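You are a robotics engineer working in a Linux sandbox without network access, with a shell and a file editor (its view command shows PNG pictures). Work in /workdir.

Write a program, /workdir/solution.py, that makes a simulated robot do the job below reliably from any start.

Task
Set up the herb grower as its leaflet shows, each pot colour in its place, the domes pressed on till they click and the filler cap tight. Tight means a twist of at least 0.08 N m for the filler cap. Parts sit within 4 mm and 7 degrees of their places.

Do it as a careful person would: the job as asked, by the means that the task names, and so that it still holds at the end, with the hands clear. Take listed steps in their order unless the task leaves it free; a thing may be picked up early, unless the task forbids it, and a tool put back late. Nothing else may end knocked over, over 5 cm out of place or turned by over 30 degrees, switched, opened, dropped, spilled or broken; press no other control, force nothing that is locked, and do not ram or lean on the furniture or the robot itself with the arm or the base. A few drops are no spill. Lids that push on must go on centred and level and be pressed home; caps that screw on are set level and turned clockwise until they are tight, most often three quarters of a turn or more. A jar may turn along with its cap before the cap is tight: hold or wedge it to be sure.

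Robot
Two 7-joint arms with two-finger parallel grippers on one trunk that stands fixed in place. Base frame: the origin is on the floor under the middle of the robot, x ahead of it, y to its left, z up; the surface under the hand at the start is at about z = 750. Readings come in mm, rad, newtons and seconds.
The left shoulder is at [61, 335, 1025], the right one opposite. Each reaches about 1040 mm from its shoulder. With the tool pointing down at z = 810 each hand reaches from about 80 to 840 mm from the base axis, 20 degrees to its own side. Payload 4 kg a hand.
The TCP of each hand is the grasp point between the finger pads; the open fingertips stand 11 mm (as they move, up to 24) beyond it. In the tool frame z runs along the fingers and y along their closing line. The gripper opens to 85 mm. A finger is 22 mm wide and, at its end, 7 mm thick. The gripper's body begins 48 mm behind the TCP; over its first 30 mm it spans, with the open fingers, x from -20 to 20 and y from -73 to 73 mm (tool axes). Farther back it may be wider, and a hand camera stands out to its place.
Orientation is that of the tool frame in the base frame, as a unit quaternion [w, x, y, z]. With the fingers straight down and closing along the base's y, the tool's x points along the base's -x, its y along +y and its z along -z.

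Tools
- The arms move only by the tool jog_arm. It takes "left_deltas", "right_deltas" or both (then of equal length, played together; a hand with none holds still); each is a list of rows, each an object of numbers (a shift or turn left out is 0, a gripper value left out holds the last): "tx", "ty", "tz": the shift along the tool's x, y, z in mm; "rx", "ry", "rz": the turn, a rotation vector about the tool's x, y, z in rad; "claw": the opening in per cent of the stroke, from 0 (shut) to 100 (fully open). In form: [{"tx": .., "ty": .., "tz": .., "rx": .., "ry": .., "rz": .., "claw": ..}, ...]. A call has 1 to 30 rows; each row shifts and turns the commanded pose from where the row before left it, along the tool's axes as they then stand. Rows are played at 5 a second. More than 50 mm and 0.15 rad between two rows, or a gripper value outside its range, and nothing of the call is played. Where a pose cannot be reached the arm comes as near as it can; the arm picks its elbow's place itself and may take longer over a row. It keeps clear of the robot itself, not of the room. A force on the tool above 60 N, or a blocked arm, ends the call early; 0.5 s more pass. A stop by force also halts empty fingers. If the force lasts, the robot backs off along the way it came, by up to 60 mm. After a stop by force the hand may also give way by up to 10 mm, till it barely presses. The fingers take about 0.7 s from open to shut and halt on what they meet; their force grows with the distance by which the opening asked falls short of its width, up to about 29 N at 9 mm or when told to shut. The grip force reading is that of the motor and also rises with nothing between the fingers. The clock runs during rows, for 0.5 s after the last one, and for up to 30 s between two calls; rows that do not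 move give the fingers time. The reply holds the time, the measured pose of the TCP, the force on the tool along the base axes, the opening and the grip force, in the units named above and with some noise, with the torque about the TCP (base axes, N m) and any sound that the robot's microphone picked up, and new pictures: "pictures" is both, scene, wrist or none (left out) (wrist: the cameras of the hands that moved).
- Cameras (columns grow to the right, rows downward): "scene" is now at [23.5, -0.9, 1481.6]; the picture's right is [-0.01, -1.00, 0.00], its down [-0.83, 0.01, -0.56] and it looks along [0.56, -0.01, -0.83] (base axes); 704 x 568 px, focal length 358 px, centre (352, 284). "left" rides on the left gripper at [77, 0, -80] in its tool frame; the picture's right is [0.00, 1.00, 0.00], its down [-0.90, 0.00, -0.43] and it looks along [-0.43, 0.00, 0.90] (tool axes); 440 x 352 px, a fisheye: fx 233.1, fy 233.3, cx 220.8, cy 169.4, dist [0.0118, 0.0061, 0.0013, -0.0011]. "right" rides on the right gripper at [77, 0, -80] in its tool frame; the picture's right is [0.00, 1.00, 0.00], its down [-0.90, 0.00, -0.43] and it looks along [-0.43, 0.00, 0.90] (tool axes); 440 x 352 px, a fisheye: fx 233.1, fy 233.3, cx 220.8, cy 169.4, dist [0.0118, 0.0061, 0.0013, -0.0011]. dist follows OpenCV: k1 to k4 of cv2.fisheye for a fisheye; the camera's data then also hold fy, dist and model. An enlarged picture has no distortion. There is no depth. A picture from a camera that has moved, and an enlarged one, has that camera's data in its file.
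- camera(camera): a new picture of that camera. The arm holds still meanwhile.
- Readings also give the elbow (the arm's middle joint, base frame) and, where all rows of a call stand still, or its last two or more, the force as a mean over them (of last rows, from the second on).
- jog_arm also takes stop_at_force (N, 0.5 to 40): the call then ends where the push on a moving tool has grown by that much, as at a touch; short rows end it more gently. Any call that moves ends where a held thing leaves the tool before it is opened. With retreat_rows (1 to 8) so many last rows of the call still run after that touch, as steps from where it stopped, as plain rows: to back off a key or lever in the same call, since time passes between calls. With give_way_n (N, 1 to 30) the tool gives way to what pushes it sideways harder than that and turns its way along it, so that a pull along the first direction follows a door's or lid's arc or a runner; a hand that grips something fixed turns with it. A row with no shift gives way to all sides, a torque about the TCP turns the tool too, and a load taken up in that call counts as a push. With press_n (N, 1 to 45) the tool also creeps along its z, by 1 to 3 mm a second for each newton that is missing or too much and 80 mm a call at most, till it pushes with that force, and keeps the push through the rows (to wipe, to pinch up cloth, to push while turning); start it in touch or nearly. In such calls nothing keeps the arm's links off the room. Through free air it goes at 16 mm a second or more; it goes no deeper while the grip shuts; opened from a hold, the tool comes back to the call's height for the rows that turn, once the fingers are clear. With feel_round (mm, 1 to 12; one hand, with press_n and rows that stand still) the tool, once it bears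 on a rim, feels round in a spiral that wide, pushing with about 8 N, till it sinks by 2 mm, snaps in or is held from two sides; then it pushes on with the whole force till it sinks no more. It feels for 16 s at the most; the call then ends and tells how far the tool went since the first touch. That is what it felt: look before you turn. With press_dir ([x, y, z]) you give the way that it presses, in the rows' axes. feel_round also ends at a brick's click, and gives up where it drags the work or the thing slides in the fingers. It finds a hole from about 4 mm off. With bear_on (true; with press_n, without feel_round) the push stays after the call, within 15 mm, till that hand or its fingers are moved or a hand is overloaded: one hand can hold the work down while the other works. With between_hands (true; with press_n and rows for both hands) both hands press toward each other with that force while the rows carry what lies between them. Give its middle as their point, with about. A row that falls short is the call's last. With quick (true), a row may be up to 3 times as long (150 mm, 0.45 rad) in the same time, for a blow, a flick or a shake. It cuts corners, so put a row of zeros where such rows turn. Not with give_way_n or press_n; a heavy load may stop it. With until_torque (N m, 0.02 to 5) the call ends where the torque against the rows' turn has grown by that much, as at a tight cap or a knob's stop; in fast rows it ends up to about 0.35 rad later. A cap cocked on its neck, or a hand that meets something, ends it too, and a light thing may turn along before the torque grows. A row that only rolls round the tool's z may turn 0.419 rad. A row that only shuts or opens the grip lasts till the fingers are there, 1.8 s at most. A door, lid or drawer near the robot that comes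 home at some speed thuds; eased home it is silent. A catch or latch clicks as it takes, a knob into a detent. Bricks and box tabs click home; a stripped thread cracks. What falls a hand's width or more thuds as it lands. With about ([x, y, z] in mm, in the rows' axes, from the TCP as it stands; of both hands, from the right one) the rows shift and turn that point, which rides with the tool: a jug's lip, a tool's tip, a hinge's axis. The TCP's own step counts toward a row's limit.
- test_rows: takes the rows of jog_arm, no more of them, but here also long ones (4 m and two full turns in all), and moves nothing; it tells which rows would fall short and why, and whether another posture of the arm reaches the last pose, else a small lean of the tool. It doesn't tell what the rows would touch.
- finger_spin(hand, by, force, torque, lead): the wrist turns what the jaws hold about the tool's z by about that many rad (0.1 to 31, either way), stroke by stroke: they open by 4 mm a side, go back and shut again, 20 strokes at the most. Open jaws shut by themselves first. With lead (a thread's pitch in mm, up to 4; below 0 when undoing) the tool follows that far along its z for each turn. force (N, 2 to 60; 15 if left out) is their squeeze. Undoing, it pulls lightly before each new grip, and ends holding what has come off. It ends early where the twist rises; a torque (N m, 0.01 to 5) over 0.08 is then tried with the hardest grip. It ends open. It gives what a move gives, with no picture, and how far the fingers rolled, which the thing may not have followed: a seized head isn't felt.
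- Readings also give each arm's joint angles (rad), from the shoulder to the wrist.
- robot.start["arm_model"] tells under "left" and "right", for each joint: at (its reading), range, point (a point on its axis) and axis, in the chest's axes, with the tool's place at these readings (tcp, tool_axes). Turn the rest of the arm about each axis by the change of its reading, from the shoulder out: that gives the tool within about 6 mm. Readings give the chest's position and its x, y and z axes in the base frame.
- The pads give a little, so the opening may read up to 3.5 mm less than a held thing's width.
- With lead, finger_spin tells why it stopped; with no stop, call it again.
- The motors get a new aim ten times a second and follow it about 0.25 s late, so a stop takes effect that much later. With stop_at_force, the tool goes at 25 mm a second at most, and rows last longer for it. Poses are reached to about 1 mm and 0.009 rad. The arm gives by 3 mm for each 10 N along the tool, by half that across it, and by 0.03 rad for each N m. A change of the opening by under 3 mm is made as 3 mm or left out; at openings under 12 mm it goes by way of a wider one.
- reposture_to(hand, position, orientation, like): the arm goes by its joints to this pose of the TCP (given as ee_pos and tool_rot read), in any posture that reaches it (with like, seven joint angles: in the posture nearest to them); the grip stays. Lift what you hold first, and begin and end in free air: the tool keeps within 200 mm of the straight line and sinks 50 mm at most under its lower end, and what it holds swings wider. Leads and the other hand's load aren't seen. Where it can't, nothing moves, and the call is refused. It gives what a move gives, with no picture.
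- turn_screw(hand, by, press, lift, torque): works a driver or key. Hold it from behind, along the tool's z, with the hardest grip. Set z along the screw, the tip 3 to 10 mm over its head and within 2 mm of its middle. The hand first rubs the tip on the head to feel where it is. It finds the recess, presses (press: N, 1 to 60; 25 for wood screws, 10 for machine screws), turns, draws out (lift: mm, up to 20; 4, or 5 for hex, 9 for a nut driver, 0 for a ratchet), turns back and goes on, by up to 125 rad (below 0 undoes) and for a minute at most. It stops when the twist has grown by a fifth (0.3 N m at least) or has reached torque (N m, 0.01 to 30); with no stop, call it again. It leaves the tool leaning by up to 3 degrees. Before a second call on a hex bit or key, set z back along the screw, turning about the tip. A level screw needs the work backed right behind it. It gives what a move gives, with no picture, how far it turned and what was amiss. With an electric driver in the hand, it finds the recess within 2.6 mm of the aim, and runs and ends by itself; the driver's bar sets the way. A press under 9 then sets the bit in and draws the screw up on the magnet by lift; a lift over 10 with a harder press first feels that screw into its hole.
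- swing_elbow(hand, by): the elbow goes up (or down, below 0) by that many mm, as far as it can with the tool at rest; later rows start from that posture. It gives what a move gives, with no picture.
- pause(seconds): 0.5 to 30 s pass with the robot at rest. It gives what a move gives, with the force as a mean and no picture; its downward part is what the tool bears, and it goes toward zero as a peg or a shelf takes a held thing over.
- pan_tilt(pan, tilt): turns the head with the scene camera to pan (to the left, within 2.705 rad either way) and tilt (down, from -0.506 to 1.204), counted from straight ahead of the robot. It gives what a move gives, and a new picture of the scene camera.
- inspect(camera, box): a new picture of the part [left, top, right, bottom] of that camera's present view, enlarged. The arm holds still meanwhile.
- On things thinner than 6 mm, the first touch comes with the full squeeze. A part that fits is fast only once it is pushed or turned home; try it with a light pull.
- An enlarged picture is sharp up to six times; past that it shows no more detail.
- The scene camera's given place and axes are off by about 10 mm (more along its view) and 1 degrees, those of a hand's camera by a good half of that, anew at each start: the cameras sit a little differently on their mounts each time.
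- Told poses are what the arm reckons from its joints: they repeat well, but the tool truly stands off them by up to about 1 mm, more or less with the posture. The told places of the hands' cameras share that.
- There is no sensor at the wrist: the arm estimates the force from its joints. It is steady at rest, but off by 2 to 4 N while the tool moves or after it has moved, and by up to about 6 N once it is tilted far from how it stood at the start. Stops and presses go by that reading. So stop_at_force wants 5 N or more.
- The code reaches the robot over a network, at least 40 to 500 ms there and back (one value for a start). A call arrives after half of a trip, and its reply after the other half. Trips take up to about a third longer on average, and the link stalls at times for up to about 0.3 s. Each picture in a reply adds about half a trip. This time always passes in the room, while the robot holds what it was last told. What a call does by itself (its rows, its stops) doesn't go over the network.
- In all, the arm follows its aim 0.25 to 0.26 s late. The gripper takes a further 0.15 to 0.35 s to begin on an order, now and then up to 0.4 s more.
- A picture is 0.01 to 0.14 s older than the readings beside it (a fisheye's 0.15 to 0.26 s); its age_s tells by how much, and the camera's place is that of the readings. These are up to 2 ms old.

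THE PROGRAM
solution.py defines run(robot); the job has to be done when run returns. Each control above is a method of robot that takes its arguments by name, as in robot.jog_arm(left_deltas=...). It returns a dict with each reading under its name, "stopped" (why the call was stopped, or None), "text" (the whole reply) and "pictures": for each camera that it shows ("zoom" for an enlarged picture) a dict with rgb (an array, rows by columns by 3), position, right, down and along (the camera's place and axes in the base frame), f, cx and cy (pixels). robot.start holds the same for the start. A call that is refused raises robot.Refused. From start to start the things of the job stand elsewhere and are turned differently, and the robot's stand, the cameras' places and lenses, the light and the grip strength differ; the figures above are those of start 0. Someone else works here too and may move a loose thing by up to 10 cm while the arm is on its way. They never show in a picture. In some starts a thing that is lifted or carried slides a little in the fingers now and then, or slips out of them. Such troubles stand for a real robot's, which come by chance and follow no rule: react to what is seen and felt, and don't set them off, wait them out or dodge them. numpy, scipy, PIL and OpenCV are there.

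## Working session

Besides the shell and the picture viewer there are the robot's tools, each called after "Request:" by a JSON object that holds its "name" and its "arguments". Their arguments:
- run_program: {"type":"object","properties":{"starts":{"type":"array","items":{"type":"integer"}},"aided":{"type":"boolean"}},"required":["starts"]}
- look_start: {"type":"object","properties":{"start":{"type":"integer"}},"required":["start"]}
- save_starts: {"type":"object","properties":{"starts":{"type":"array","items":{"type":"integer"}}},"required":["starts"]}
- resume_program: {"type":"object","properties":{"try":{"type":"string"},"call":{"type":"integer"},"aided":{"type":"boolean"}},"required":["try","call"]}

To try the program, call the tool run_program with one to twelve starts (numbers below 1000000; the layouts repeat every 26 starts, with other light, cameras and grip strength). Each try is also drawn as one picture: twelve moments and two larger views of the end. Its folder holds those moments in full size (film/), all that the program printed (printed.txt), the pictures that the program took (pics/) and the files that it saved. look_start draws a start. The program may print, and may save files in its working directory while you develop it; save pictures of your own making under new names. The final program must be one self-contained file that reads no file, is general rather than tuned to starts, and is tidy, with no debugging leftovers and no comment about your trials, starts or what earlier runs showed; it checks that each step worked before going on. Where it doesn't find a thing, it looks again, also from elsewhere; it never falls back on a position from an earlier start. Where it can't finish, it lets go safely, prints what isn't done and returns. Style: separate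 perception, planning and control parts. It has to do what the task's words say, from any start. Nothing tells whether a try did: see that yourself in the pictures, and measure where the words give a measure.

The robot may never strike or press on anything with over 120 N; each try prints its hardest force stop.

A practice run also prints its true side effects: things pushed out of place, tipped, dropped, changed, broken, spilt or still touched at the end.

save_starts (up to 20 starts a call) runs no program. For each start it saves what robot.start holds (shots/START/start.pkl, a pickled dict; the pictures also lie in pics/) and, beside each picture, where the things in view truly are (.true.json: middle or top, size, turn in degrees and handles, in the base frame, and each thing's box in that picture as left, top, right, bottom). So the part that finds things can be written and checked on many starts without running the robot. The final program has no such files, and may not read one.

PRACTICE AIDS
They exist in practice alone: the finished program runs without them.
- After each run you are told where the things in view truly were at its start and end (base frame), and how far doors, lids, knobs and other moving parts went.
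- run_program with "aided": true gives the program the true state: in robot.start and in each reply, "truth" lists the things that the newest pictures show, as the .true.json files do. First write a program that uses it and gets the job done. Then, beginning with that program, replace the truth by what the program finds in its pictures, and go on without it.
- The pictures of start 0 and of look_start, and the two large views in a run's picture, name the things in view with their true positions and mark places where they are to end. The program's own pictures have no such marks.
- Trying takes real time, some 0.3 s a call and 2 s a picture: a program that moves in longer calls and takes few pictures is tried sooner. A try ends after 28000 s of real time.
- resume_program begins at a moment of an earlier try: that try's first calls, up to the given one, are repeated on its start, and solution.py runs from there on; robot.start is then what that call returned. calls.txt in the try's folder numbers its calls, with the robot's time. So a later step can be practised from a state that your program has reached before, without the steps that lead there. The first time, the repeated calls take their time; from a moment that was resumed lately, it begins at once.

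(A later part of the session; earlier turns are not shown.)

```bash
cd /workdir; sed -n 430,840p dev/p2*.py
```

```text
    def _shrunk(self, image, outside):
        small = cv2.resize(image, None, fx=self.shrink, fy=self.shrink, interpolation=cv2.INTER_AREA)
        return cv2.copyMakeBorder(small, *[self.border] * 4, cv2.BORDER_CONSTANT, value=outside)

    def _project(self, points):
        return (self.view.project(points) + 0.5) * self.shrink - 0.5 + self.border

    def _unproject(self, pixel, z):
        return self.view.unproject((pixel - self.border + 0.5) / self.shrink - 0.5, z)

    def _silhouette(self, pose):
        """The part's mask, and the pixel at which that mask begins."""
        marks = [self._project(patch) for patch in self.kind.patches(pose)]
        corner = np.floor(np.vstack(marks).min(0)).astype(int) - 5
        size = np.minimum(np.ceil(np.vstack(marks).max(0)).astype(int) + 6 - corner, 400)
        mask = np.zeros(size[::-1], np.uint8)
        for mark in marks:
            fill(mask, mark - corner)
        for upper, _ in self.kind.holes:
            fill(mask, self._project(pose(upper)) - corner, 0)
        return mask, corner

    def _match(self, pose, reach):
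        """Slides the silhouette by up to `reach` pixels; gives the best score and the pose there."""
        mask, corner = self._silhouette(pose)
        low = np.maximum(corner - reach, 0)
        high = np.minimum(corner + mask.shape[::-1] + reach, self.like.shape[::-1])
        if np.any(high - low < mask.shape[::-1]) or not mask.any():
            return 0.0, pose
        window = np.s_[low[1]:high[1], low[0]:high[0]]
        like, unknown = self.like[window], 1 - self.known[window]
        inner = mask.astype(np.float32)
        ring = cv2.dilate(inner, disc(4)) - inner
        scores = (cv2.matchTemplate(like + 0.5 * unknown, inner / inner.sum(), cv2.TM_CCORR)
                  - cv2.matchTemplate(like + 0.1 * unknown, ring / ring.sum(), cv2.TM_CCORR))
        _, score, _, at = cv2.minMaxLoc(scores)
        middle = np.vstack(self.kind.patches(pose)).mean(0)
        return score, pose.shifted(self._unproject(self._project(middle) + low + at - corner, middle[2]) - middle)

    def _candidates(self, pixel, attitude):
        steps = 1 if self.kind.is_round and abs(attitude[2, 2]) > 0.9 else 24 if self.kind.is_round else 90
        for yaw in np.arange(steps) * 2 * np.pi / steps:
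            pose = resting(self.kind, attitude, yaw, (0, 0), self.floor)
            middle = np.vstack(self.kind.patches(pose)).mean(0)
            yield pose.shifted(self._unproject(pixel, middle[2]) - middle)

    def _best(self, pixel, reach):
        best = (0.0, None)
        for rank, attitude in enumerate(self.kind.rests):
            _, pose = max((self._match(pose, reach) for pose in self._candidates(pixel, attitude)), key=lambda m: m[0])
            score, pose = self._match(pose, 3)
            best = max(best, (score - 0.03 * bool(rank), pose), key=lambda m: m[0])
            if best[0] > 0.85:
                break
        return best

    def find(self):
        """The parts of this kind that the view shows."""
        things = []
        count, labels, stats, _ = cv2.connectedComponentsWithStats((self.like > 0.5).astype(np.uint8))
        for label in range(1, count):
            for _ in range(3):
                pixels = np.argwhere((labels == label) & (self.like > 0.5))[:, ::-1]
                if len(pixels) < 20:
                    break
                area = self._silhouette(next(self._candidates(pixels.mean(0), self.kind.rests[0])))[0].sum()
                if not 0.3 < len(pixels) / max(area, 1) < 5:
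                    break
                reach = int(max(5, np.ptp(pixels, axis=0).max() * (0.2 if len(pixels) < 1.3 * area else 0.5)))
                score, pose = self._best(pixels.mean(0), reach)
                if score < 0.45:
                    break
                things.append(Thing(self.kind, pose, score))
                used = np.zeros(self.like.shape, np.uint8)
                for mark in self.kind.marks:
                    fill(used, self._project(pose(mark)))
                used = cv2.dilate(used, disc(1)) > 0
                self.like[used], self.known[used] = 0, 0
        return things


def colour_match(view, thing, covers):
    """How much more a part's silhouette has of the part's colour than the ring around it."""
    inner = view.cover(thing.kind.patches(thing.pose))
    inner &= ~view.cover([thing.pose(upper) for upper, _ in thing.kind.holes])
    ring = view.cover(thing.solids(), 6 * view.scale(thing.middle)) & ~view.cover(thing.solids(), 1)
    clear = ~view.blind & ~view.cover(solids_of(covers, thing.middle[2]))
    like = view.likeness(thing.colour)
    inside, around = (like[mask & clear].sum() / max(10, np.sum(mask & clear)) for mask in (inner, ring))
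    return inside - 0.7 * around


def shows_sprout(view, pot):
    """Whether the bare top of a plug, with its sprout, shows in a pot."""
    spot = view.cover([pot.pose(lathe([(11, POT_FLOOR + PLUG.height + rise) for rise in (0, 6)]))])
    return view.likeness('peat')[spot].sum() > 0.22 * spot.sum() and view.likeness('green')[spot].sum() > 0.03 * spot.sum()


def orient_cap(views, pose):
    """A pose of the cap, or that pose end over end, whichever has the cap's hollow where close views show one."""
    def hollowness(pose):
        facing = [view for view in views if view.scale(pose.p) > 1.2
                  and angle_between(pose.p - view.eye().p, pose.R[:, 2]) < 72 * DEG]
        return fit(facing, Thing(CAP_HOLLOW, pose), (0.5, 0.5, 0.5, 0, 0, 0), 1.5)[1] - 0.6 if facing else 0.0

    return max(pose, pose @ Pose().moved(np.r_[0, 0, 0, Y * np.pi], CAP.middle), key=hollowness)


# ---- The tank, and the cameras' mounts as measured on it --------------------------------------

def tank_rim(view, near, reach, yaws):
    """The tank within `reach` of a place, by the thin light line of its rim; None if it doesn't show.

    Its rim is sought at several heights, since the camera may be nearer or farther than it is told to be.
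    """
    cell, best = 1.5, (0.2, None)
    steps = np.arange(-reach - 150, reach + 150, cell)
    xs, ys = np.meshgrid(near[0] + steps, near[1] + steps)
    for floor in TABLE + np.arange(-21, 22, 7 if reach < 100 else 14):
        pixels = view.project(np.stack([xs, ys, np.full_like(xs, floor + TANK_RIM)], -1))
        light = sample(np.log(view.rgb[..., 2] + 6), pixels)
        line = ramp(cv2.morphologyEx(light, cv2.MORPH_TOPHAT, disc(4)), 0.02, 0.12) * view.holds(pixels)
        line = cv2.GaussianBlur((line * sample(view.likeness('grey'), pixels)).astype(np.float32), (0, 0), 1.2)
        for yaw in yaws:
            template = np.zeros((200, 200), np.float32)
            corners = flat_pose(0, 0, 0, yaw)(plate((-73.2, 73.2), (-118.2, 118.2), 0))[[0, 1, 3, 2], :2] / cell + 100
            cv2.polylines(template, [np.round(corners).astype(np.int32)], True, 1.0)
            _, score, _, at = cv2.minMaxLoc(cv2.matchTemplate(line, template / template.sum(), cv2.TM_CCORR))
            if score > best[0]:
                best = (score, Thing(TANK, flat_pose(xs[0, at[0] + 100], ys[at[1] + 100, 0], floor, yaw), score))
    return best[1]


def sight_tank(view, near, reach, yaws):
    """The tank as one view shows it, scored by how well its shape fits; None if it doesn't show."""
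    seen = tank_rim(view, near, reach, yaws)
    if seen:
        seen.pose, seen.score = fit([view], seen, (5, 5, 10, 0.015, 0.015, 0.02), 5.0)
    return seen if seen and seen.score > 0.75 else None


def find_tank(views):
    """The tank as the best of some views from above shows it; None if none does."""
    tanks = filter(None, (sight_tank(view, view.eye().p, 260, np.arange(-30, 31, 2) * DEG) for view in views))
    tank = max(tanks, key=lambda thing: thing.score, default=None)
    return tank and Thing(TANK, flat_pose(*tank.pose.p[:2], TABLE, bearing(tank.pose.R[:, 0])))


def solve_mounts(edges, tank):
    """Sets the tank's pose and the cameras' mounts to suit its edges in some views, each a little off by itself."""
    cameras = list({e.view.camera.name: e.view.camera for e in edges}.values())
    sigma = np.r_[30, 30, 0.3, 0.05, np.tile(np.repeat([6, 0.012], 3), len(cameras)),
                  np.tile(np.repeat([0.7, 0.0014], 3), len(edges))]

    def posed(x):
        return tank.pose.moved(np.r_[x[:3], 0, 0, x[3]], tank.pose.p)

    def misses(x):
        pose, mounts = posed(x), x[4:].reshape(-1, 6)
        return np.concatenate([e.misses(pose, mounts[cameras.index(e.view.camera)] + own)
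                               for e, own in zip(edges, mounts[len(cameras):])])

    x = np.zeros(len(sigma))
    for tolerance in (100, 3, 1):
        x = robust_solve(misses, x, sigma, tolerance)
    tank.pose = posed(x)
    for camera, mount in zip(cameras, x[4:].reshape(-1, 6)):
        camera.mount = mount


def calibrate(views, tank):
    """Learns the tank's pose and the mounts of the cameras from some views; gives the views that bear them out."""
    yaws = bearing(tank.pose.R[:, 0]) + np.arange(-3, 3.1, 1.5) * DEG
    sightings = [(view, sight_tank(view, tank.middle, 40, yaws)) for view in views]
    edges = [Edges(view, TANK, seen.pose, (), 2.0) for view, seen in sightings if seen]
    for _ in range(2):
        if edges:
            solve_mounts(edges, tank)
        fits = [(view, *fit([view], tank, (3, 3, 3, 0.01, 0.01, 0.02))) for view in views if share_shown(view, tank) > 0.4]
        edges = [Edges(view, TANK, pose, (), 2.0) for view, pose, quality in fits
                 if quality > 0.75 and length(pose(TANK.middle) - tank.middle) < 6]
    return [e.view for e in edges]


# ---- What is on the table ------------------------------------------------------------------

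CELL, MAP_CORNER, MAP_SHAPE = 2.0, np.array([100.0, -900.0]), (520, 900)
SURE = 0.62                                     # the score from which a sighting is trusted
TALLEST = 330.0                                 # the height taken for what no view sees past


def overlap(a, b):
    """Whether two things would have to share the same room."""
    if RACK in (a.kind, b.kind) and (a.kind.is_round or b.kind.is_round):
        return False
    if length(a.middle - b.middle) > 0.7 * (a.kind.size + b.kind.size):
        return False
    return any(other.depth_of(np.vstack([thing.pose(thing.kind.skin)] + [s.mean(0) for s in thing.solids()])).max() > 2.2
               for thing, other in ((a, b), (b, a)))


def paint(things, grow=0):
    """A map of the table with the height of some things; only a flat part that leans is drawn with its slope."""
    heights = np.full(MAP_SHAPE, TABLE, np.float32)
    level = [thing for thing in things if not thing.leans]
    for solid in sorted(solids_of(level), key=lambda solid: solid[:, 2].max()):
        fill(heights, (solid[:, :2] - MAP_CORNER)[:, ::-1] / CELL, float(solid[:, 2].max()))
    for solid in solids_of(thing for thing in things if thing.leans):
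        under = np.zeros(MAP_SHAPE, np.uint8)
        fill(under, (solid[:, :2] - MAP_CORNER)[:, ::-1] / CELL)
        roof, places = np.array([plane for plane in faces(solid) if plane[2] > 0.2]), np.argwhere(under) * CELL + MAP_CORNER
        tops = (-(places @ roof[:, :2].T + roof[:, 3]) / roof[:, 2]).min(1)
        heights[under > 0] = np.maximum(heights[under > 0], tops)
    return cv2.dilate(heights, disc(grow / CELL)) if grow else heights


class Bench:
    """What is known of the table: the grower so far, the loose parts, and the heights of all else."""

    def __init__(self, tank):
        self.tank = tank
        self.built = [tank]
        self.loose = []
        self.doubts = []                        # the sightings that a close look did not bear out
        self.clutter = np.full(MAP_SHAPE, TABLE, np.float32)

    def things(self, but=None):
        return [thing for thing in self.built + self.loose if thing is not but]

    def credit(self, thing):
        """How far a sighting is trusted: less where one came to nothing, and less far out among the other things."""
        doubts = sum(doubt.kind is thing.kind and length(doubt.middle - thing.middle) < 40 for doubt in self.doubts)
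        return thing.score - 0.15 * doubts - 0.2 * ramp(abs(thing.middle[1] - self.tank.middle[1]), 560, 620)

    def left(self, kind):
        """How many parts of a kind are not yet mounted."""
        return kind.count - sum(thing.kind is kind for thing in self.built)

    def parts(self, kind):
        """The loose parts of a kind; of more sightings than the kit has parts, the surest ones."""
        seen = [thing for thing in self.loose if thing.kind is kind and self.credit(thing) > 0.42]
        return sorted(seen, key=self.credit, reverse=True)[:self.left(kind)]

    def sure_parts(self, kind):
        return [thing for thing in self.parts(kind) if self.credit(thing) > SURE]

    def neighbours(self, kind):
        """The small loose parts that stand close to one of this kind, the closest first."""
        def distance(thing):
            return min((length(thing.middle - part.middle) for part in self.parts(kind)), default=np.inf)

        near = [thing for other in KINDS if other.is_round and other is not kind for thing in self.sure_parts(other)]
        return sorted((thing for thing in near if distance(thing) < 60 + kind.size / 2), key=distance)

    def accounts_for_all(self, held):
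        """Whether the place of every part is known, but for one of this kind in the hand."""
        return all(self.left(kind) - len(self.parts(kind)) <= (kind is held) for kind in KINDS if kind is not RACK)

    def move_grower(self, old, new):
        """Slides and turns the whole grower on the table, such that one of its parts goes from one pose to another."""
        twist = np.r_[(new.p - old.p)[:2], 0, 0, 0, bearing(new.R @ old.R[0])]
        for thing in self.built:
            thing.pose = thing.pose.moved(twist, old.p)

    def shows_grower(self, view, covers):
        """Whether a view shows the grower where it is taken to be."""
        base = self.built[:2][-1]
        return fit([view], Thing(base.kind.seated, base.pose), (2, 2, 0, 0, 0, 0.01), 4.0, covers=covers)[1] > 0.7

    def track_grower(self, view, added=(), far=False):
        """Follows the grower, with some parts just added, to where a view shows it; tells whether it does show it."""
        things = [*self.built, *added]
        base, covers = things[:2][-1], things[2:]
        thing = Thing(base.kind.seated, base.pose)
        pose, quality = fit([view], thing, (2, 2, 0, 0, 0, 0.01), 4.0, covers=covers)
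        if quality <= 0.7 or far:
            reach, step = (112, 4) if far else (24, 2)
            pose, quality = seek(view, thing, reach, step, np.arange(-15, 16) * step * DEG / 2, covers)
        if quality > 0.7:
            self.move_grower(base.pose, pose)
        return quality > 0.7

    def floor(self, thing):
        """The height of what a thing stands on."""
        if thing.bottom > TABLE + TANK_RIM:
            return self.built[:2][-1].pose.p[2] + DECK_TOP
        for rack in self.parts(RACK):
            if thing.kind.is_round and rack.depth_of(np.r_[thing.middle[:2], TABLE + RACK_PLATE / 2]) > 0:
                return TABLE + RACK_PLATE
        return TABLE

    def _judge(self, views, thing, shown=0.7):
        """Fits a thing anew to the views that show it well, and scores it; None if there are none."""
        views = [view for view in views if share_shown(view, thing, self.built) > shown]
        if not views:
            return None
        pose, edges = fit_resting(views, thing, 5.0, self.built)
        thing = Thing(thing.kind, orient_cap(views, pose) if thing.kind is CAP else pose)
        colour = np.mean([colour_match(view, thing, self.built) for view in views])
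        thing.score = (edges + colour) / 2 - 0.06 * (abs(thing.pose.R[2] - thing.kind.rests[0][2]).max() > 0.3)
        return thing

    def _recheck(self, views, thing):
        """A known thing as some views show it now; a glimpse at the border only tells that it is still there."""
        seen = self._judge(views, thing)
        central = any(view.holds(view.project(thing.middle), 0.2 * view.shape[0]) for view in views)
        return seen if seen and (central or seen.score < 0.4) else thing

    def _is_mounted(self, thing):
        """Whether a sighting is in the very place of a part of the grower."""
        return any(length(thing.middle - part.middle) < 8 for part in self.built)

    def notice(self, views):
        """Brings the loose things up to date with what some views show."""
        covers = solids_of(self.built)
        for kind in filter(self.left, KINDS):
            sightings = [self._recheck(views, thing) for thing in self.loose if thing.kind is kind]
            for view in views:
                for thing in Finder(view, kind, TABLE, covers).find():
                    if not any(other.score > 0.7 and length(thing.middle - other.middle) < 8 for other in sightings):
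                        thing.pose = thing.pose.shifted(Z * (self.floor(thing) - TABLE))
                        seen = self._judge(views, thing)
                        if seen and not any(overlap(seen, part) for part in self.built):
                            sightings.append(seen)
            others = [thing for thing in self.loose if thing.kind is not kind]
            self.loose = []
            for thing in sorted(others + sightings, key=lambda thing: (thing.leans, thing.score), reverse=True):
                if (thing.score > 0.5 and thing.middle[0] > 260 and not self._is_mounted(thing)
                        and not any(overlap(thing, other) for other in self.loose)):
                    self.loose.append(thing)
        self.clutter[paint(self.sure_things(), 12) > TABLE] = TABLE

    def spot_on_deck(self, views, kind):
        """A part, roughly placed, where views of the deck show its colour and no mounted part accounts for that."""
        places = self.built[1].pose(box(np.arange(-80, 81, 4), np.arange(-124, 125, 4), DECK_TOP + np.arange(0, 41, 5)))
        alike, votes = solids_of(thing for thing in self.built if thing.kind is kind), []
        for view in views:
            scale = view.scale(places.mean(0))
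            like = view.likeness(Thing(kind, Pose(places[0])).colour) * ~view.cover(alike, 3 * scale)
            votes.append(sample(cv2.GaussianBlur(like, (0, 0), 6 * scale), view.project(places)[None])[0])
        votes = np.mean(votes, axis=0)
        return Thing(kind, Pose(places[votes.argmax()] - kind.middle)) if votes.max() > 0.4 else None

    def _rests_near(self, thing):
        """The ways for a part to rest flat on what is under it that are near to its pose."""
        kind, axis, floor = thing.kind, thing.pose.R[:, 2], self.floor(thing)
        if kind.is_round:
            attitudes = [turn(Z * bearing(axis)) @ rest for rest in kind.rests[:2] + [turn(Y * np.pi)]]
        else:
            attitudes = [turn(-thing.slant) @ thing.pose.R]
        return [Thing(kind, resting(kind, R, 0, thing.middle, floor)) for R in attitudes
                if angle_between(axis, R[:, 2]) < 15 * DEG and thing.bottom < floor + 10]

    def _is_propped(self, thing):
        """Whether something known touches a part, so that it may well be askew; it may dip into the grower's hollows."""
        points = thing.pose(thing.kind.skin)
        touched = any(-3 < other.depth_of(points).max() < (np.inf if other in self.built else 4) for other in self.things()
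                      if other in self.built or other.kind is not thing.kind or length(other.middle - thing.middle) > 20)
        return touched and thing.bottom > TABLE - 3

    def study(self, views, thing):
        """Replaces a part by what views from several sides show of it; gives None if they don't bear it out."""
        kind, options = thing.kind, []
        self.loose = [other for other in self.loose if other is not thing]
        free = [Thing(kind, pose) for pose in (fit_free if kind.is_round else fit_leaning)(views, thing, self.built)]
        flat = [rest for guess in free + [thing] for rest in self._rests_near(guess)]
        askew = [guess for guess in free if self._is_propped(guess) or abs(guess.bottom - TABLE) < 3]
        for guess in flat + askew:
            seen = self._judge(views, guess, 0.4)
            if seen and not self._is_mounted(seen):
                options.append((seen.score - (0 if guess in flat else 0.04 if self._is_propped(guess) else 0.12), seen))
        merit, seen = max(options, key=lambda option: option[0], default=(0, None))
        if merit < SURE - 0.04:
            self.doubts.append(thing)
            return None
        self.loose = [other for other in self.loose if other.score > 0.8 and other.kind is not kind
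                      or not overlap(seen, other)] + [seen]
        return seen

    def sure_things(self):
        return self.built + [thing for kind in KINDS for thing in self.sure_parts(kind)]

    def carve(self, views):
        """Maps the unknown things: they stand where no view sees the table, as high as no view sees past them."""
        known = solids_of(self.sure_things())
        cells = np.stack(np.meshgrid(*(np.arange(1, n, 2) for n in MAP_SHAPE), indexing='ij'), -1) * CELL + MAP_CORNER
        heights, seen = np.full(cells.shape[:2], TALLEST, np.float32), np.zeros(cells.shape[:2], bool)
        for view in views:
            other = ~((view.likeness('wood') > 0.4) | view.cover(known, 5))
            other = cv2.morphologyEx(other.astype(np.uint8), cv2.MORPH_OPEN, disc(2))
            other = cv2.morphologyEx(other, cv2.MORPH_CLOSE, disc(10)).astype(np.float32)
            blind = view.blind.astype(np.float32)
            for height in (0, 160, 200, 240, 280):
                pixels = view.project(np.dstack([cells, np.full(heights.shape, TABLE + max(height, 4))]))
                shown = view.holds(pixels) & (sample(blind, pixels) < 0.5)
                heights[shown & (sample(other, pixels) < 0.5) & (heights > height)] = height
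                seen |= shown & (height == 0)
        table = np.zeros(heights.shape, np.uint8)
        fill(table, np.argwhere(cv2.erode((heights == 0).astype(np.uint8), disc(4)))[:, ::-1])
        heights[~(seen & (table > 0)) & (cells[..., 0] < self.tank.middle[0] + 200)] = 0
        heights = cv2.morphologyEx(heights, cv2.MORPH_OPEN, disc(1))
        self.clutter = TABLE + cv2.resize(heights, MAP_SHAPE[::-1], interpolation=cv2.INTER_NEAREST)
```

```bash
cd /workdir; cat dev/p3*.py
```

```text
# ======================================================================================
# Planning
# ======================================================================================

SHOULDER = np.array([60.0, 330.0, 1025.0])      # the left one; the right arm is the left one's mirror image
UPPER_ARM, FOREARM, WRIST_TO_TCP = 420.8, 314.4, 309.5
JOINT_LIMITS = np.array([3.05, 2.2, 3.05, 2.53, 3.05, 2.04, 3.05])
DOWN = np.diag([1.0, -1.0, -1.0])
TILTS = np.arange(-60, 61, 5) * DEG
CRAMPED = 30.0                                  # the cost of reaching into room that no view has shown to be free


def pointing(yaw, tilt=0.0):
    """A tool orientation with the camera toward `yaw`, and the fingers swung from straight down toward it."""
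    return turn(Z * yaw) @ turn(-Y * tilt) @ DOWN


def posture(side, pose):
    """The joint angles for a tool pose with the elbow up and a little out, and the wrist's place from the shoulder."""
    mirror = np.array([1, side, 1])
    R = pose.R * mirror * mirror[:, None]
    wrist = pose.p * mirror - WRIST_TO_TCP * R[:, 2] - SHOULDER
    span, line = min(length(wrist), UPPER_ARM + FOREARM - 1), unit(wrist)
    along = (span ** 2 + UPPER_ARM ** 2 - FOREARM ** 2) / (2 * span)
    up = turn(-line * 20 * DEG) @ unit(Z - line * line[2])
    elbow = line * along + up * np.sqrt(max(0.0, UPPER_ARM ** 2 - along ** 2))
    q1, q2 = -bearing(elbow), angle_between(elbow, Z)
    upper = turn(-Z * q1) @ turn(Y * q2)
    forearm = upper.T @ (line * span - elbow)
    q3, q4 = bearing(forearm), angle_between(forearm, Z)
    rest = (upper @ turn(Z * q3) @ turn(Y * q4)).T @ R @ np.diag([-1, -1, 1])
    return np.array([q1, q2, q3, q4, bearing(rest[:, 2]), angle_between(rest[:, 2], Z),
                     np.arctan2(rest[2, 1], -rest[2, 0])]), wrist


def strain(side, pose):
    """How awkward a tool pose is for an arm; infinite out of its reach."""
    joints, wrist = posture(side, pose)
    span, spare = length(wrist), (JOINT_LIMITS - abs(joints))[[1, 3, 5, 6]]
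    if span > 712 or spare.min() < 0.08 or wrist[0] < 90:
        return np.inf
    return float(1.5 * ramp(span, 660, 712) + ramp(spare, 0.5, 0.08).sum() + ramp(wrist[0], 220, 90)
                 + 0.6 * ramp(abs(joints[4]), 1.2, 2.4) + 0.6 * ramp(joints[5], 0.5, 0.1)
                 + 0.1 * abs(joints[6]) + ramp(-wrist[1], 200, 700))


class Relief:
    """The heights of what the hand has to keep clear of."""

    def __init__(self, bench, but=None):
        self._things = paint(bench.things(but))
        self._all = np.maximum(self._things, bench.clutter)
        self._grown = {(0, False): self._things}

    def depth(self, points, margin, clutter=True):
        """How far some points have to rise to be above all that is within `margin` of them sideways."""
        if (margin, clutter) not in self._grown:
            self._grown[margin, clutter] = cv2.dilate(self._all if clutter else self._things, disc(margin / CELL))
        cells = np.clip(np.round((points[:, :2] - MAP_CORNER) / CELL).astype(int), 0, np.array(MAP_SHAPE) - 1)
        return float((self._grown[margin, clutter][cells[:, 0], cells[:, 1]] - points[:, 2]).max())

    def crowding(self, points):
        """The cost of the hand's being this near to things; infinite where it would touch a known one."""
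        if self.depth(points, 2, clutter=False) > 0:
            return np.inf
        return float(sum(weight * ramp(self.depth(points, margin), 0, 6)
                         for margin, weight in ((2, CRAMPED), (6, 2), (14, 0.7))))


# ---- Grasps ----------------------------------------------------------------------------

def stances(thing, grip):
    """The yaws of the tool that suit a grip, each with the point that the fingers then go to."""
    point, axis = thing.pose(grip.point), thing.pose.R[:, 2]
    if grip.axis is None and abs(axis[2]) > 0.99:
        return [(yaw, point) for yaw in np.arange(0, 360, 15) * DEG]
    closing = np.cross(axis, Z) if grip.axis is None else thing.pose.R @ grip.axis
    if abs(closing[2]) > 0.4:
        return []
    play = plate((-10 * DEG, 0, 10 * DEG), (-6, 0, 6), 0) if grip.axis is Z else np.zeros((1, 3))
    return [(bearing(closing) + quarter + askew, point + aside * unit(np.cross(closing, Z)))
            for quarter in (-np.pi / 2, np.pi / 2) for askew, aside, _ in play]


def rough_grips(thing):
    """Grips on a part from any side; it may turn in them, so they only do for getting it out of a corner."""
    grips = []
    for yaw in np.arange(0, 180, 15) * DEG:
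        aside, closing, _ = turn(-Z * yaw) @ thing.pose.R
        width = 2 * np.ceil(np.ptp(thing.kind.points @ closing) / 2)
        grips += [Grip(thing.kind.middle + shift * aside, width, 9, closing, False, least=10) for shift in (-7, 0, 7)]
    return grips


def grasps(thing, grips):
    """The tool poses at which a part can be taken where it lies, each with its grip; they lean as a flat part does."""
    slant = Pose().moved(np.r_[0, 0, 0, thing.slant], thing.middle)
    thing = Thing(thing.kind, slant.inverse() @ thing.pose)
    for grip in grips:
        height = thing.pose(grip.point)[2]
        lowest = max(height - grip.depth, thing.bottom + 1.5)
        for yaw, point in stances(thing, grip) if height > thing.middle[2] - 13 else ():
            for tilt in TILTS:
                R = pointing(yaw, tilt)
                tip = point + 10 * R[:, 2]
                tip[2] = lowest + 11 * abs(np.sin(tilt))
                yield grip, slant @ Pose(tip - tip_reach(grip.width) * R[:, 2], R)


def sight_cost(tool, kind, tip):
    """The cost of a held part's tip being hard to see: behind the fingers, out of the picture, or seen end on."""
    eye = tool @ CAMERA
    _, down, ahead = eye.inverse()(tip)
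    below = np.arctan2(down, ahead)
    return float(6 * ramp(below, 18 * DEG, 28 * DEG) + 4 * ramp(-below, 26 * DEG, 40 * DEG)
                 + (kind.height / 110) ** 4 * ramp(angle_between(eye.p - tip, Z), 20 * DEG, 8 * DEG))


def hides_mouth(tool, seat):
    """Whether a part, held as by the tool at its seat, hides the seat's mouth even when it is drawn well back."""
    by = Z * (seat.entry + 25) - 45 * unit(tool.R[:, 0] * (1, 1, 0))
    eye, corners = tool.shifted(by) @ CAMERA, seat.mouth_corners
    _, down, ahead = eye.inverse()(corners).T
    return np.all((abs(down) > 1.3 * ahead) | Thing(seat.kind, seat.pose.shifted(by)).hides(eye.p, corners))


def lean(tool):
    return angle_between(tool.R[:, 2], -Z)


def spin(side, tool):
    """How far the hand is turned about its fingers from having its camera on the side away from the shoulder."""
    camera = turn_onto(tool.R[:, 2], -Z) @ tool.R[:, 0]
    return wrap(bearing(camera) - bearing(tool.p - SHOULDER * (1, side, 1)))


class Plan:
    """How one hand takes a part and brings it to a seat."""

    def __init__(self, side, grip, pick, gap, origin, seat, symmetry, drop, cost):
        self.side, self.grip, self.pick, self.seat = side, grip, pick, seat
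        self.origin = origin                    # the pose in which the part lies
        self.gap = gap                          # the opening on the way down to the part
        self.symmetry = symmetry                # which of the part's equivalent poses it ends in
        self.drop = drop                        # how far above its seat it is let go
        self.cost = cost


RELEASE = 11.0                                  # how much wider than a part the fingers open to leave it


def plan_picks(thing, grips, relief, others, sides=(1, -1), failed=()):
    """The ways to take a part, as (cost, side, grip, tool pose, opening), the best first.

    The open fingers have to clear the relief, and the shut ones that of the other things.
    """
    picks = []
    for grip, tool in grasps(thing, grips):
        strains = {side: strain(side, tool) for side in sides}
        if min(strains.values()) == np.inf or others.depth(tool(hand_skin(grip.width, grip.width)), 0, False) > 0:
            continue
        gaps = [min(STROKE, grip.width + spare) for spare in (44 if thing.leans else 26, 12)]
        crowding, gap = min((relief.crowding(tool(hand_skin(gap, grip.width))) + extra, gap)
                            for gap, extra in zip(gaps, (0, 0.4)))
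        for side in sides:
            if crowding + strains[side] < np.inf:
                cost = (strains[side] + strain(side, tool.shifted(Z * 90))) / 2 + crowding
                off_middle = abs(tool.R[:, 0] @ (thing.pose(grip.point) - thing.middle))
                cost += 3 * sum(side == plan.side and length(tool.p - plan.pick.p) < 25
                                and length(turn_vector(tool.R @ plan.pick.R.T)) < 35 * DEG for plan in failed)
                picks.append((cost + 1.2 * lean(tool) + off_middle / 60, side, grip, tool, gap))
    return sorted((pick for pick in picks if pick[0] < np.inf), key=lambda pick: pick[0])


def placing_cost(side, grip, tool, seat, relief):
    """The cost of bringing a part to its seat with the tool ending thus, and the height to let it go at."""
    hover = tool.shifted(Z * (seat.entry + 25))
    cost = (strain(side, tool) + strain(side, hover)) / 2
    if cost == np.inf or seat.push and (not grip.firm or seat.kind is CAP and lean(tool) > 3 * DEG):
        return np.inf, 0.0
    points = tool(hand_skin(grip.width + RELEASE, grip.width))
    drop = max(0.0, relief.depth(points, 2, clutter=False) + (1.5 if seat.drop else 0.01))
    if drop > seat.drop + 0.5:
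        return np.inf, 0.0
    if seat.carrier:
        cost += sight_cost(tool, seat.kind, seat.pose.p) + 2.5 * hides_mouth(tool, seat)
    return cost + relief.crowding(points + Z * drop) + 0.03 * drop, drop


def plan_move(thing, seat, picks, relief):
    """The best of some picks from which a part can be brought to a seat; None if there is none."""
    best, placings = None, {}
    for pick_cost, side, grip, pick, gap in picks:
        if best and pick_cost >= best.cost:
            break
        hold = thing.pose.inverse() @ pick
        for symmetry in thing.kind.symmetries:
            tool = seat.pose @ symmetry @ hold
            if lean(tool) > 66 * DEG:
                continue
            key = (side, grip, tuple(np.round(tool.p)), tuple(np.round(tool.R, 1).flat))
            if key not in placings:
                placings[key] = placing_cost(side, grip, tool, seat, relief)
            cost, drop = placings[key]
            cost += pick_cost + 0.6 * lean(tool) + 0.1 * abs(spin(side, tool) - spin(side, pick))
            if cost < (best.cost if best else np.inf):
                best = Plan(side, grip, pick, gap, thing.pose, seat, symmetry, drop, cost)
    return best


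def free_spots(thing, attitude, relief, middle_y):
    """Roomy poses on the near part of the table to put a part down in, the handiest first."""
    kind, spots = thing.kind, []
    for yaw in [0.0] if kind.is_round and attitude[2, 2] > 0.9 else np.arange(0, 360, 30) * DEG:
        for x in np.arange(380, 701, 40):
            for y in np.arange(-400, 401, 40) + middle_y:
                pose = resting(kind, attitude, yaw, (x, y), TABLE)
                points = pose(kind.skin) * (1, 1, 0) + Z * (TABLE + 1)
                if points[:, 0].min() > 340 and abs(points[:, 1] - middle_y).max() < 440 and relief.depth(points, 14) < 0:
                    spots.append((length(thing.middle[:2] - (x, y)) + 250 * (relief.depth(points, 40) > 0), pose))
    return [pose for _, pose in sorted(spots, key=lambda spot: spot[0])]


def plan_detour(thing, attitude, seat, picks, relief, middle_y):
    """The best way to put a part down in an attitude, for a second grasp to take it on: its total cost, and its plan."""
    best, tried = (np.inf, None), []
    drop = 0 if attitude is thing.kind.rests[0] and thing.kind is not CAP else 15
    for pose in free_spots(thing, attitude, relief, middle_y):
        if any(length(pose.p - other.p) < 110 and np.allclose(pose.R, other.R) for other in tried):
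            continue
        tried.append(pose)
        first = plan_move(thing, Seat(thing.kind, None, pose, drop=drop), picks, relief)
        if first:
            moved = Thing(thing.kind, pose)
            second = plan_move(moved, seat, plan_picks(moved, moved.kind.grips, relief, relief), relief)
            best = min(best, (first.cost / 2 + (second.cost if second else 15) + 1, first), key=lambda way: way[0])
        if best[0] < 3 + len(tried) * (0.7 if thing.kind.is_round else 0.1) or len(tried) > (70 if best[1] else 24):
            break
    return best


def plan_aside(thing, bench, failed, sides):
    """A plan that only takes a part out of the way, to a roomy spot well off; None if there is none."""
    kind, relief = thing.kind, Relief(bench, but=thing)
    picks = plan_picks(thing, kind.grips + kind.spare_grips, Relief(bench), relief, sides, failed)
    spots = [pose for pose in free_spots(thing, thing.pose.R, relief, bench.tank.middle[1])
             if length(pose.p - thing.pose.p) > 140]
    return next(filter(None, (plan_move(thing, Seat(kind, None, pose), picks, relief) for pose in spots[:30])), None)


def plan_part(thing, seat, bench, put_down_before, failed, sides=(1, -1)):
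    """A plan that brings a part to its seat, or else to a spot where it lies better; None if there is none."""
    if thing.kind is not seat.kind:
        return plan_aside(thing, bench, failed, sides)
    kind, relief, best = thing.kind, Relief(bench, but=thing), (np.inf, None)
    for grips in (kind.grips, kind.spare_grips):
        picks = plan_picks(thing, grips, Relief(bench), relief, sides, failed)
        direct = plan_move(thing, seat, picks, relief)
        if direct and direct.cost < (CRAMPED if put_down_before else 4.5):
            return direct
        if direct and direct.cost < best[0]:
            best = direct.cost, direct
        for attitude in kind.rests[:2]:
            if picks and picks[0][0] / 2 + 2 < best[0]:
                best = min(best, plan_detour(thing, attitude, seat, picks, relief, bench.tank.middle[1]),
                           key=lambda way: way[0])
            if best[0] < 9:
                return best[1]
    if best[0] >= CRAMPED / 2 and kind.is_round:
        picks = plan_picks(thing, rough_grips(thing), Relief(bench), relief, sides, failed)
        cost, plan = plan_detour(thing, thing.pose.R, seat, picks, relief, bench.tank.middle[1])
        best = min(best, (cost + 6, plan), key=lambda way: way[0])
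    return best[1]


# ---- Routes ----------------------------------------------------------------------------

CRUISE = TABLE + 95                             # an empty hand keeps above any part, known or not


def turned_between(side, start, goal, share):
    """The orientation part way between two tool poses, such that the wrist never turns the wrong way round."""
    swings = [turn_onto(-Z, pose.R[:, 2]) for pose in (start, goal)]
    yaws = [spin(side, pose) + bearing(pose.p - SHOULDER * (1, side, 1)) for pose in (start, goal)]
    swing = turn((1 - share) * turn_vector(swings[0]) + share * turn_vector(swings[1]))
    return swing @ pointing((1 - share) * yaws[0] + share * yaws[1])


def track(side, start, goal, vias):
    """Tool poses from start to goal by way of some places; the tool turns on the longest leg."""
    corners = [start.p[:2], *vias, goal.p[:2]]
    legs = [length(b - a) for a, b in zip(corners, corners[1:])]
    turning = abs(spin(side, goal) - spin(side, start)) + angle_between(start.R[:, 2], goal.R[:, 2])
    poses, longest = [start], int(np.argmax(legs))
    for index, (a, b) in enumerate(zip(corners, corners[1:])):
        steps = int(np.ceil(max(legs[index] / 20, turning / 0.15 if index == longest else 0, 0.1)))
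        for share in np.arange(1, steps + 1) / steps:
            R = turned_between(side, start, goal, share if index == longest else float(index > longest))
            poses.append(Pose((*(a + share * (b - a)), 0), R))
    return poses


def arch(heights):
    """The lowest course over some heights that rises and falls only once, and not too steeply."""
    steps = abs(np.arange(len(heights)) - np.arange(len(heights))[:, None])
    heights = (heights - 30 * np.maximum(steps - 1, 0)).max(1)
    return np.minimum(np.maximum.accumulate(heights), np.maximum.accumulate(heights[::-1])[::-1])


def plan_route(side, start, goal, points, relief, low=False):
    """Tool poses that lead up, across and down, with the points of the hand and its load clear of everything.

    A low route follows what is on the table, so that a load has not far to fall.
    """
    routes = []
    for limit in (np.inf, 680, 560):
        vias = [np.array([limit, end.p[1]]) for end in (start, goal) if end.p[0] > limit + 20]
        if limit < np.inf and not vias:
            continue
        poses = track(side, start, goal, vias)
        needed = 20 + np.array([pose.p[2] + relief.depth(pose(points), 14, clutter=min(
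            length((pose.p - end.p)[:2]) for end in (start, goal)) > 30) for pose in poses])
        if low:
            heights = arch(np.r_[start.p[2], needed, goal.p[2]])[1:-1]
        else:
            cruise = CRUISE - min((points @ pose.R[2]).min() for pose in poses) if len(poses) > 4 else 0
            heights = np.linspace(*(max(end.p[2], cruise, *needed) for end in (start, goal)), len(poses))
        poses = [Pose((*pose.p[:2], z), pose.R) for pose, z in zip(poses, heights)]
        cost = heights.mean() + 3 * len(poses) + 100 * sum(strain(side, pose) == np.inf for pose in poses)
        routes.append((cost, poses + [goal]))
    return min(routes, key=lambda route: route[0])[1]


def hover_pose(goal, load, seat, points, relief):
    """A tool pose over a seat, drawn back from the camera's side until the seat shows past the held part."""
    width = np.ptp(seat.mouth_corners, axis=0).max()
    mouth = seat.pose.p + lathe([(min(20, width / 2), seat.entry)], sides=12)
    back = -unit(goal.R[:, 0] * (1, 1, 0))
    for shift in (0, 15, 30, 45):
        rise = max(relief.depth(goal(points) + back * share * shift, 4) for share in (0, 0.5, 1))
        by = Z * max(seat.entry + 25, rise + 14) + back * shift
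        hidden = Thing(load.kind, load.pose.shifted(by)).hides((goal.shifted(by) @ CAMERA).p, mouth).mean()
        if hidden < (0.1 if load.kind is LAMP else 0.45):
            break
    return goal.shifted(by)


def offsets(goal, radius):
    """Level shifts of this length all round a goal, first those along the line of sight, which is judged worst."""
    ahead = radius * unit(goal.R[:, 0] * (1, 1, 0))
    angles = np.linspace(0, np.pi, int(np.ceil(1.7 * radius)), endpoint=False)
    return [sign * turn(Z * angle) @ ahead for angle in angles for sign in (-1, 1)] or [ahead]


def viewpoint(R, point, distance):
    """The tool pose of this orientation whose camera has a point straight ahead at this distance."""
    return Pose(point - R @ CAMERA((0, 0, distance)), R)


def plan_view(side, point, wanted, distance, bench, taken=()):
    """A safe tool pose in reach from which a point is in plain sight, in an orientation near the wanted one.

    It sees the point from another side than the views already taken.
    """
    relief, options = Relief(bench), []
    ring = point + lathe([(12, -8), (12, 12)], sides=6)
    covers = [thing for thing in bench.things() if 30 < length(thing.middle - point) < 200 and thing.top > point[2]]
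    for R in [wanted] + [pointing(yaw * DEG, tilt * DEG) for yaw in range(0, 360, 30) for tilt in (0, 12, 25, 40, 55)]:
        pose = viewpoint(R, point, distance)
        rise = max(0.0, relief.depth(pose(hand_skin(STROKE, STROKE)), 14) + 20)
        pose = pose.shifted(Z * rise)
        cost = strain(side, pose) + length(turn_vector(R @ wanted.T)) + rise / 40
        if cost < np.inf:
            eye = (pose @ CAMERA).p
            hidden = np.any([thing.hides(eye, ring) for thing in covers] + [np.zeros(len(ring))], axis=0).mean()
            cost += sum(4 * ramp(angle_between(eye - point, view.eye().p - point), 40 * DEG, 10 * DEG) for view in taken)
            options.append((cost + 6 * hidden + 3 * ramp(angle_between(eye - point, Z), 35 * DEG, 70 * DEG), pose))
    return min(options, key=lambda option: option[0], default=(0, None))[1]
```

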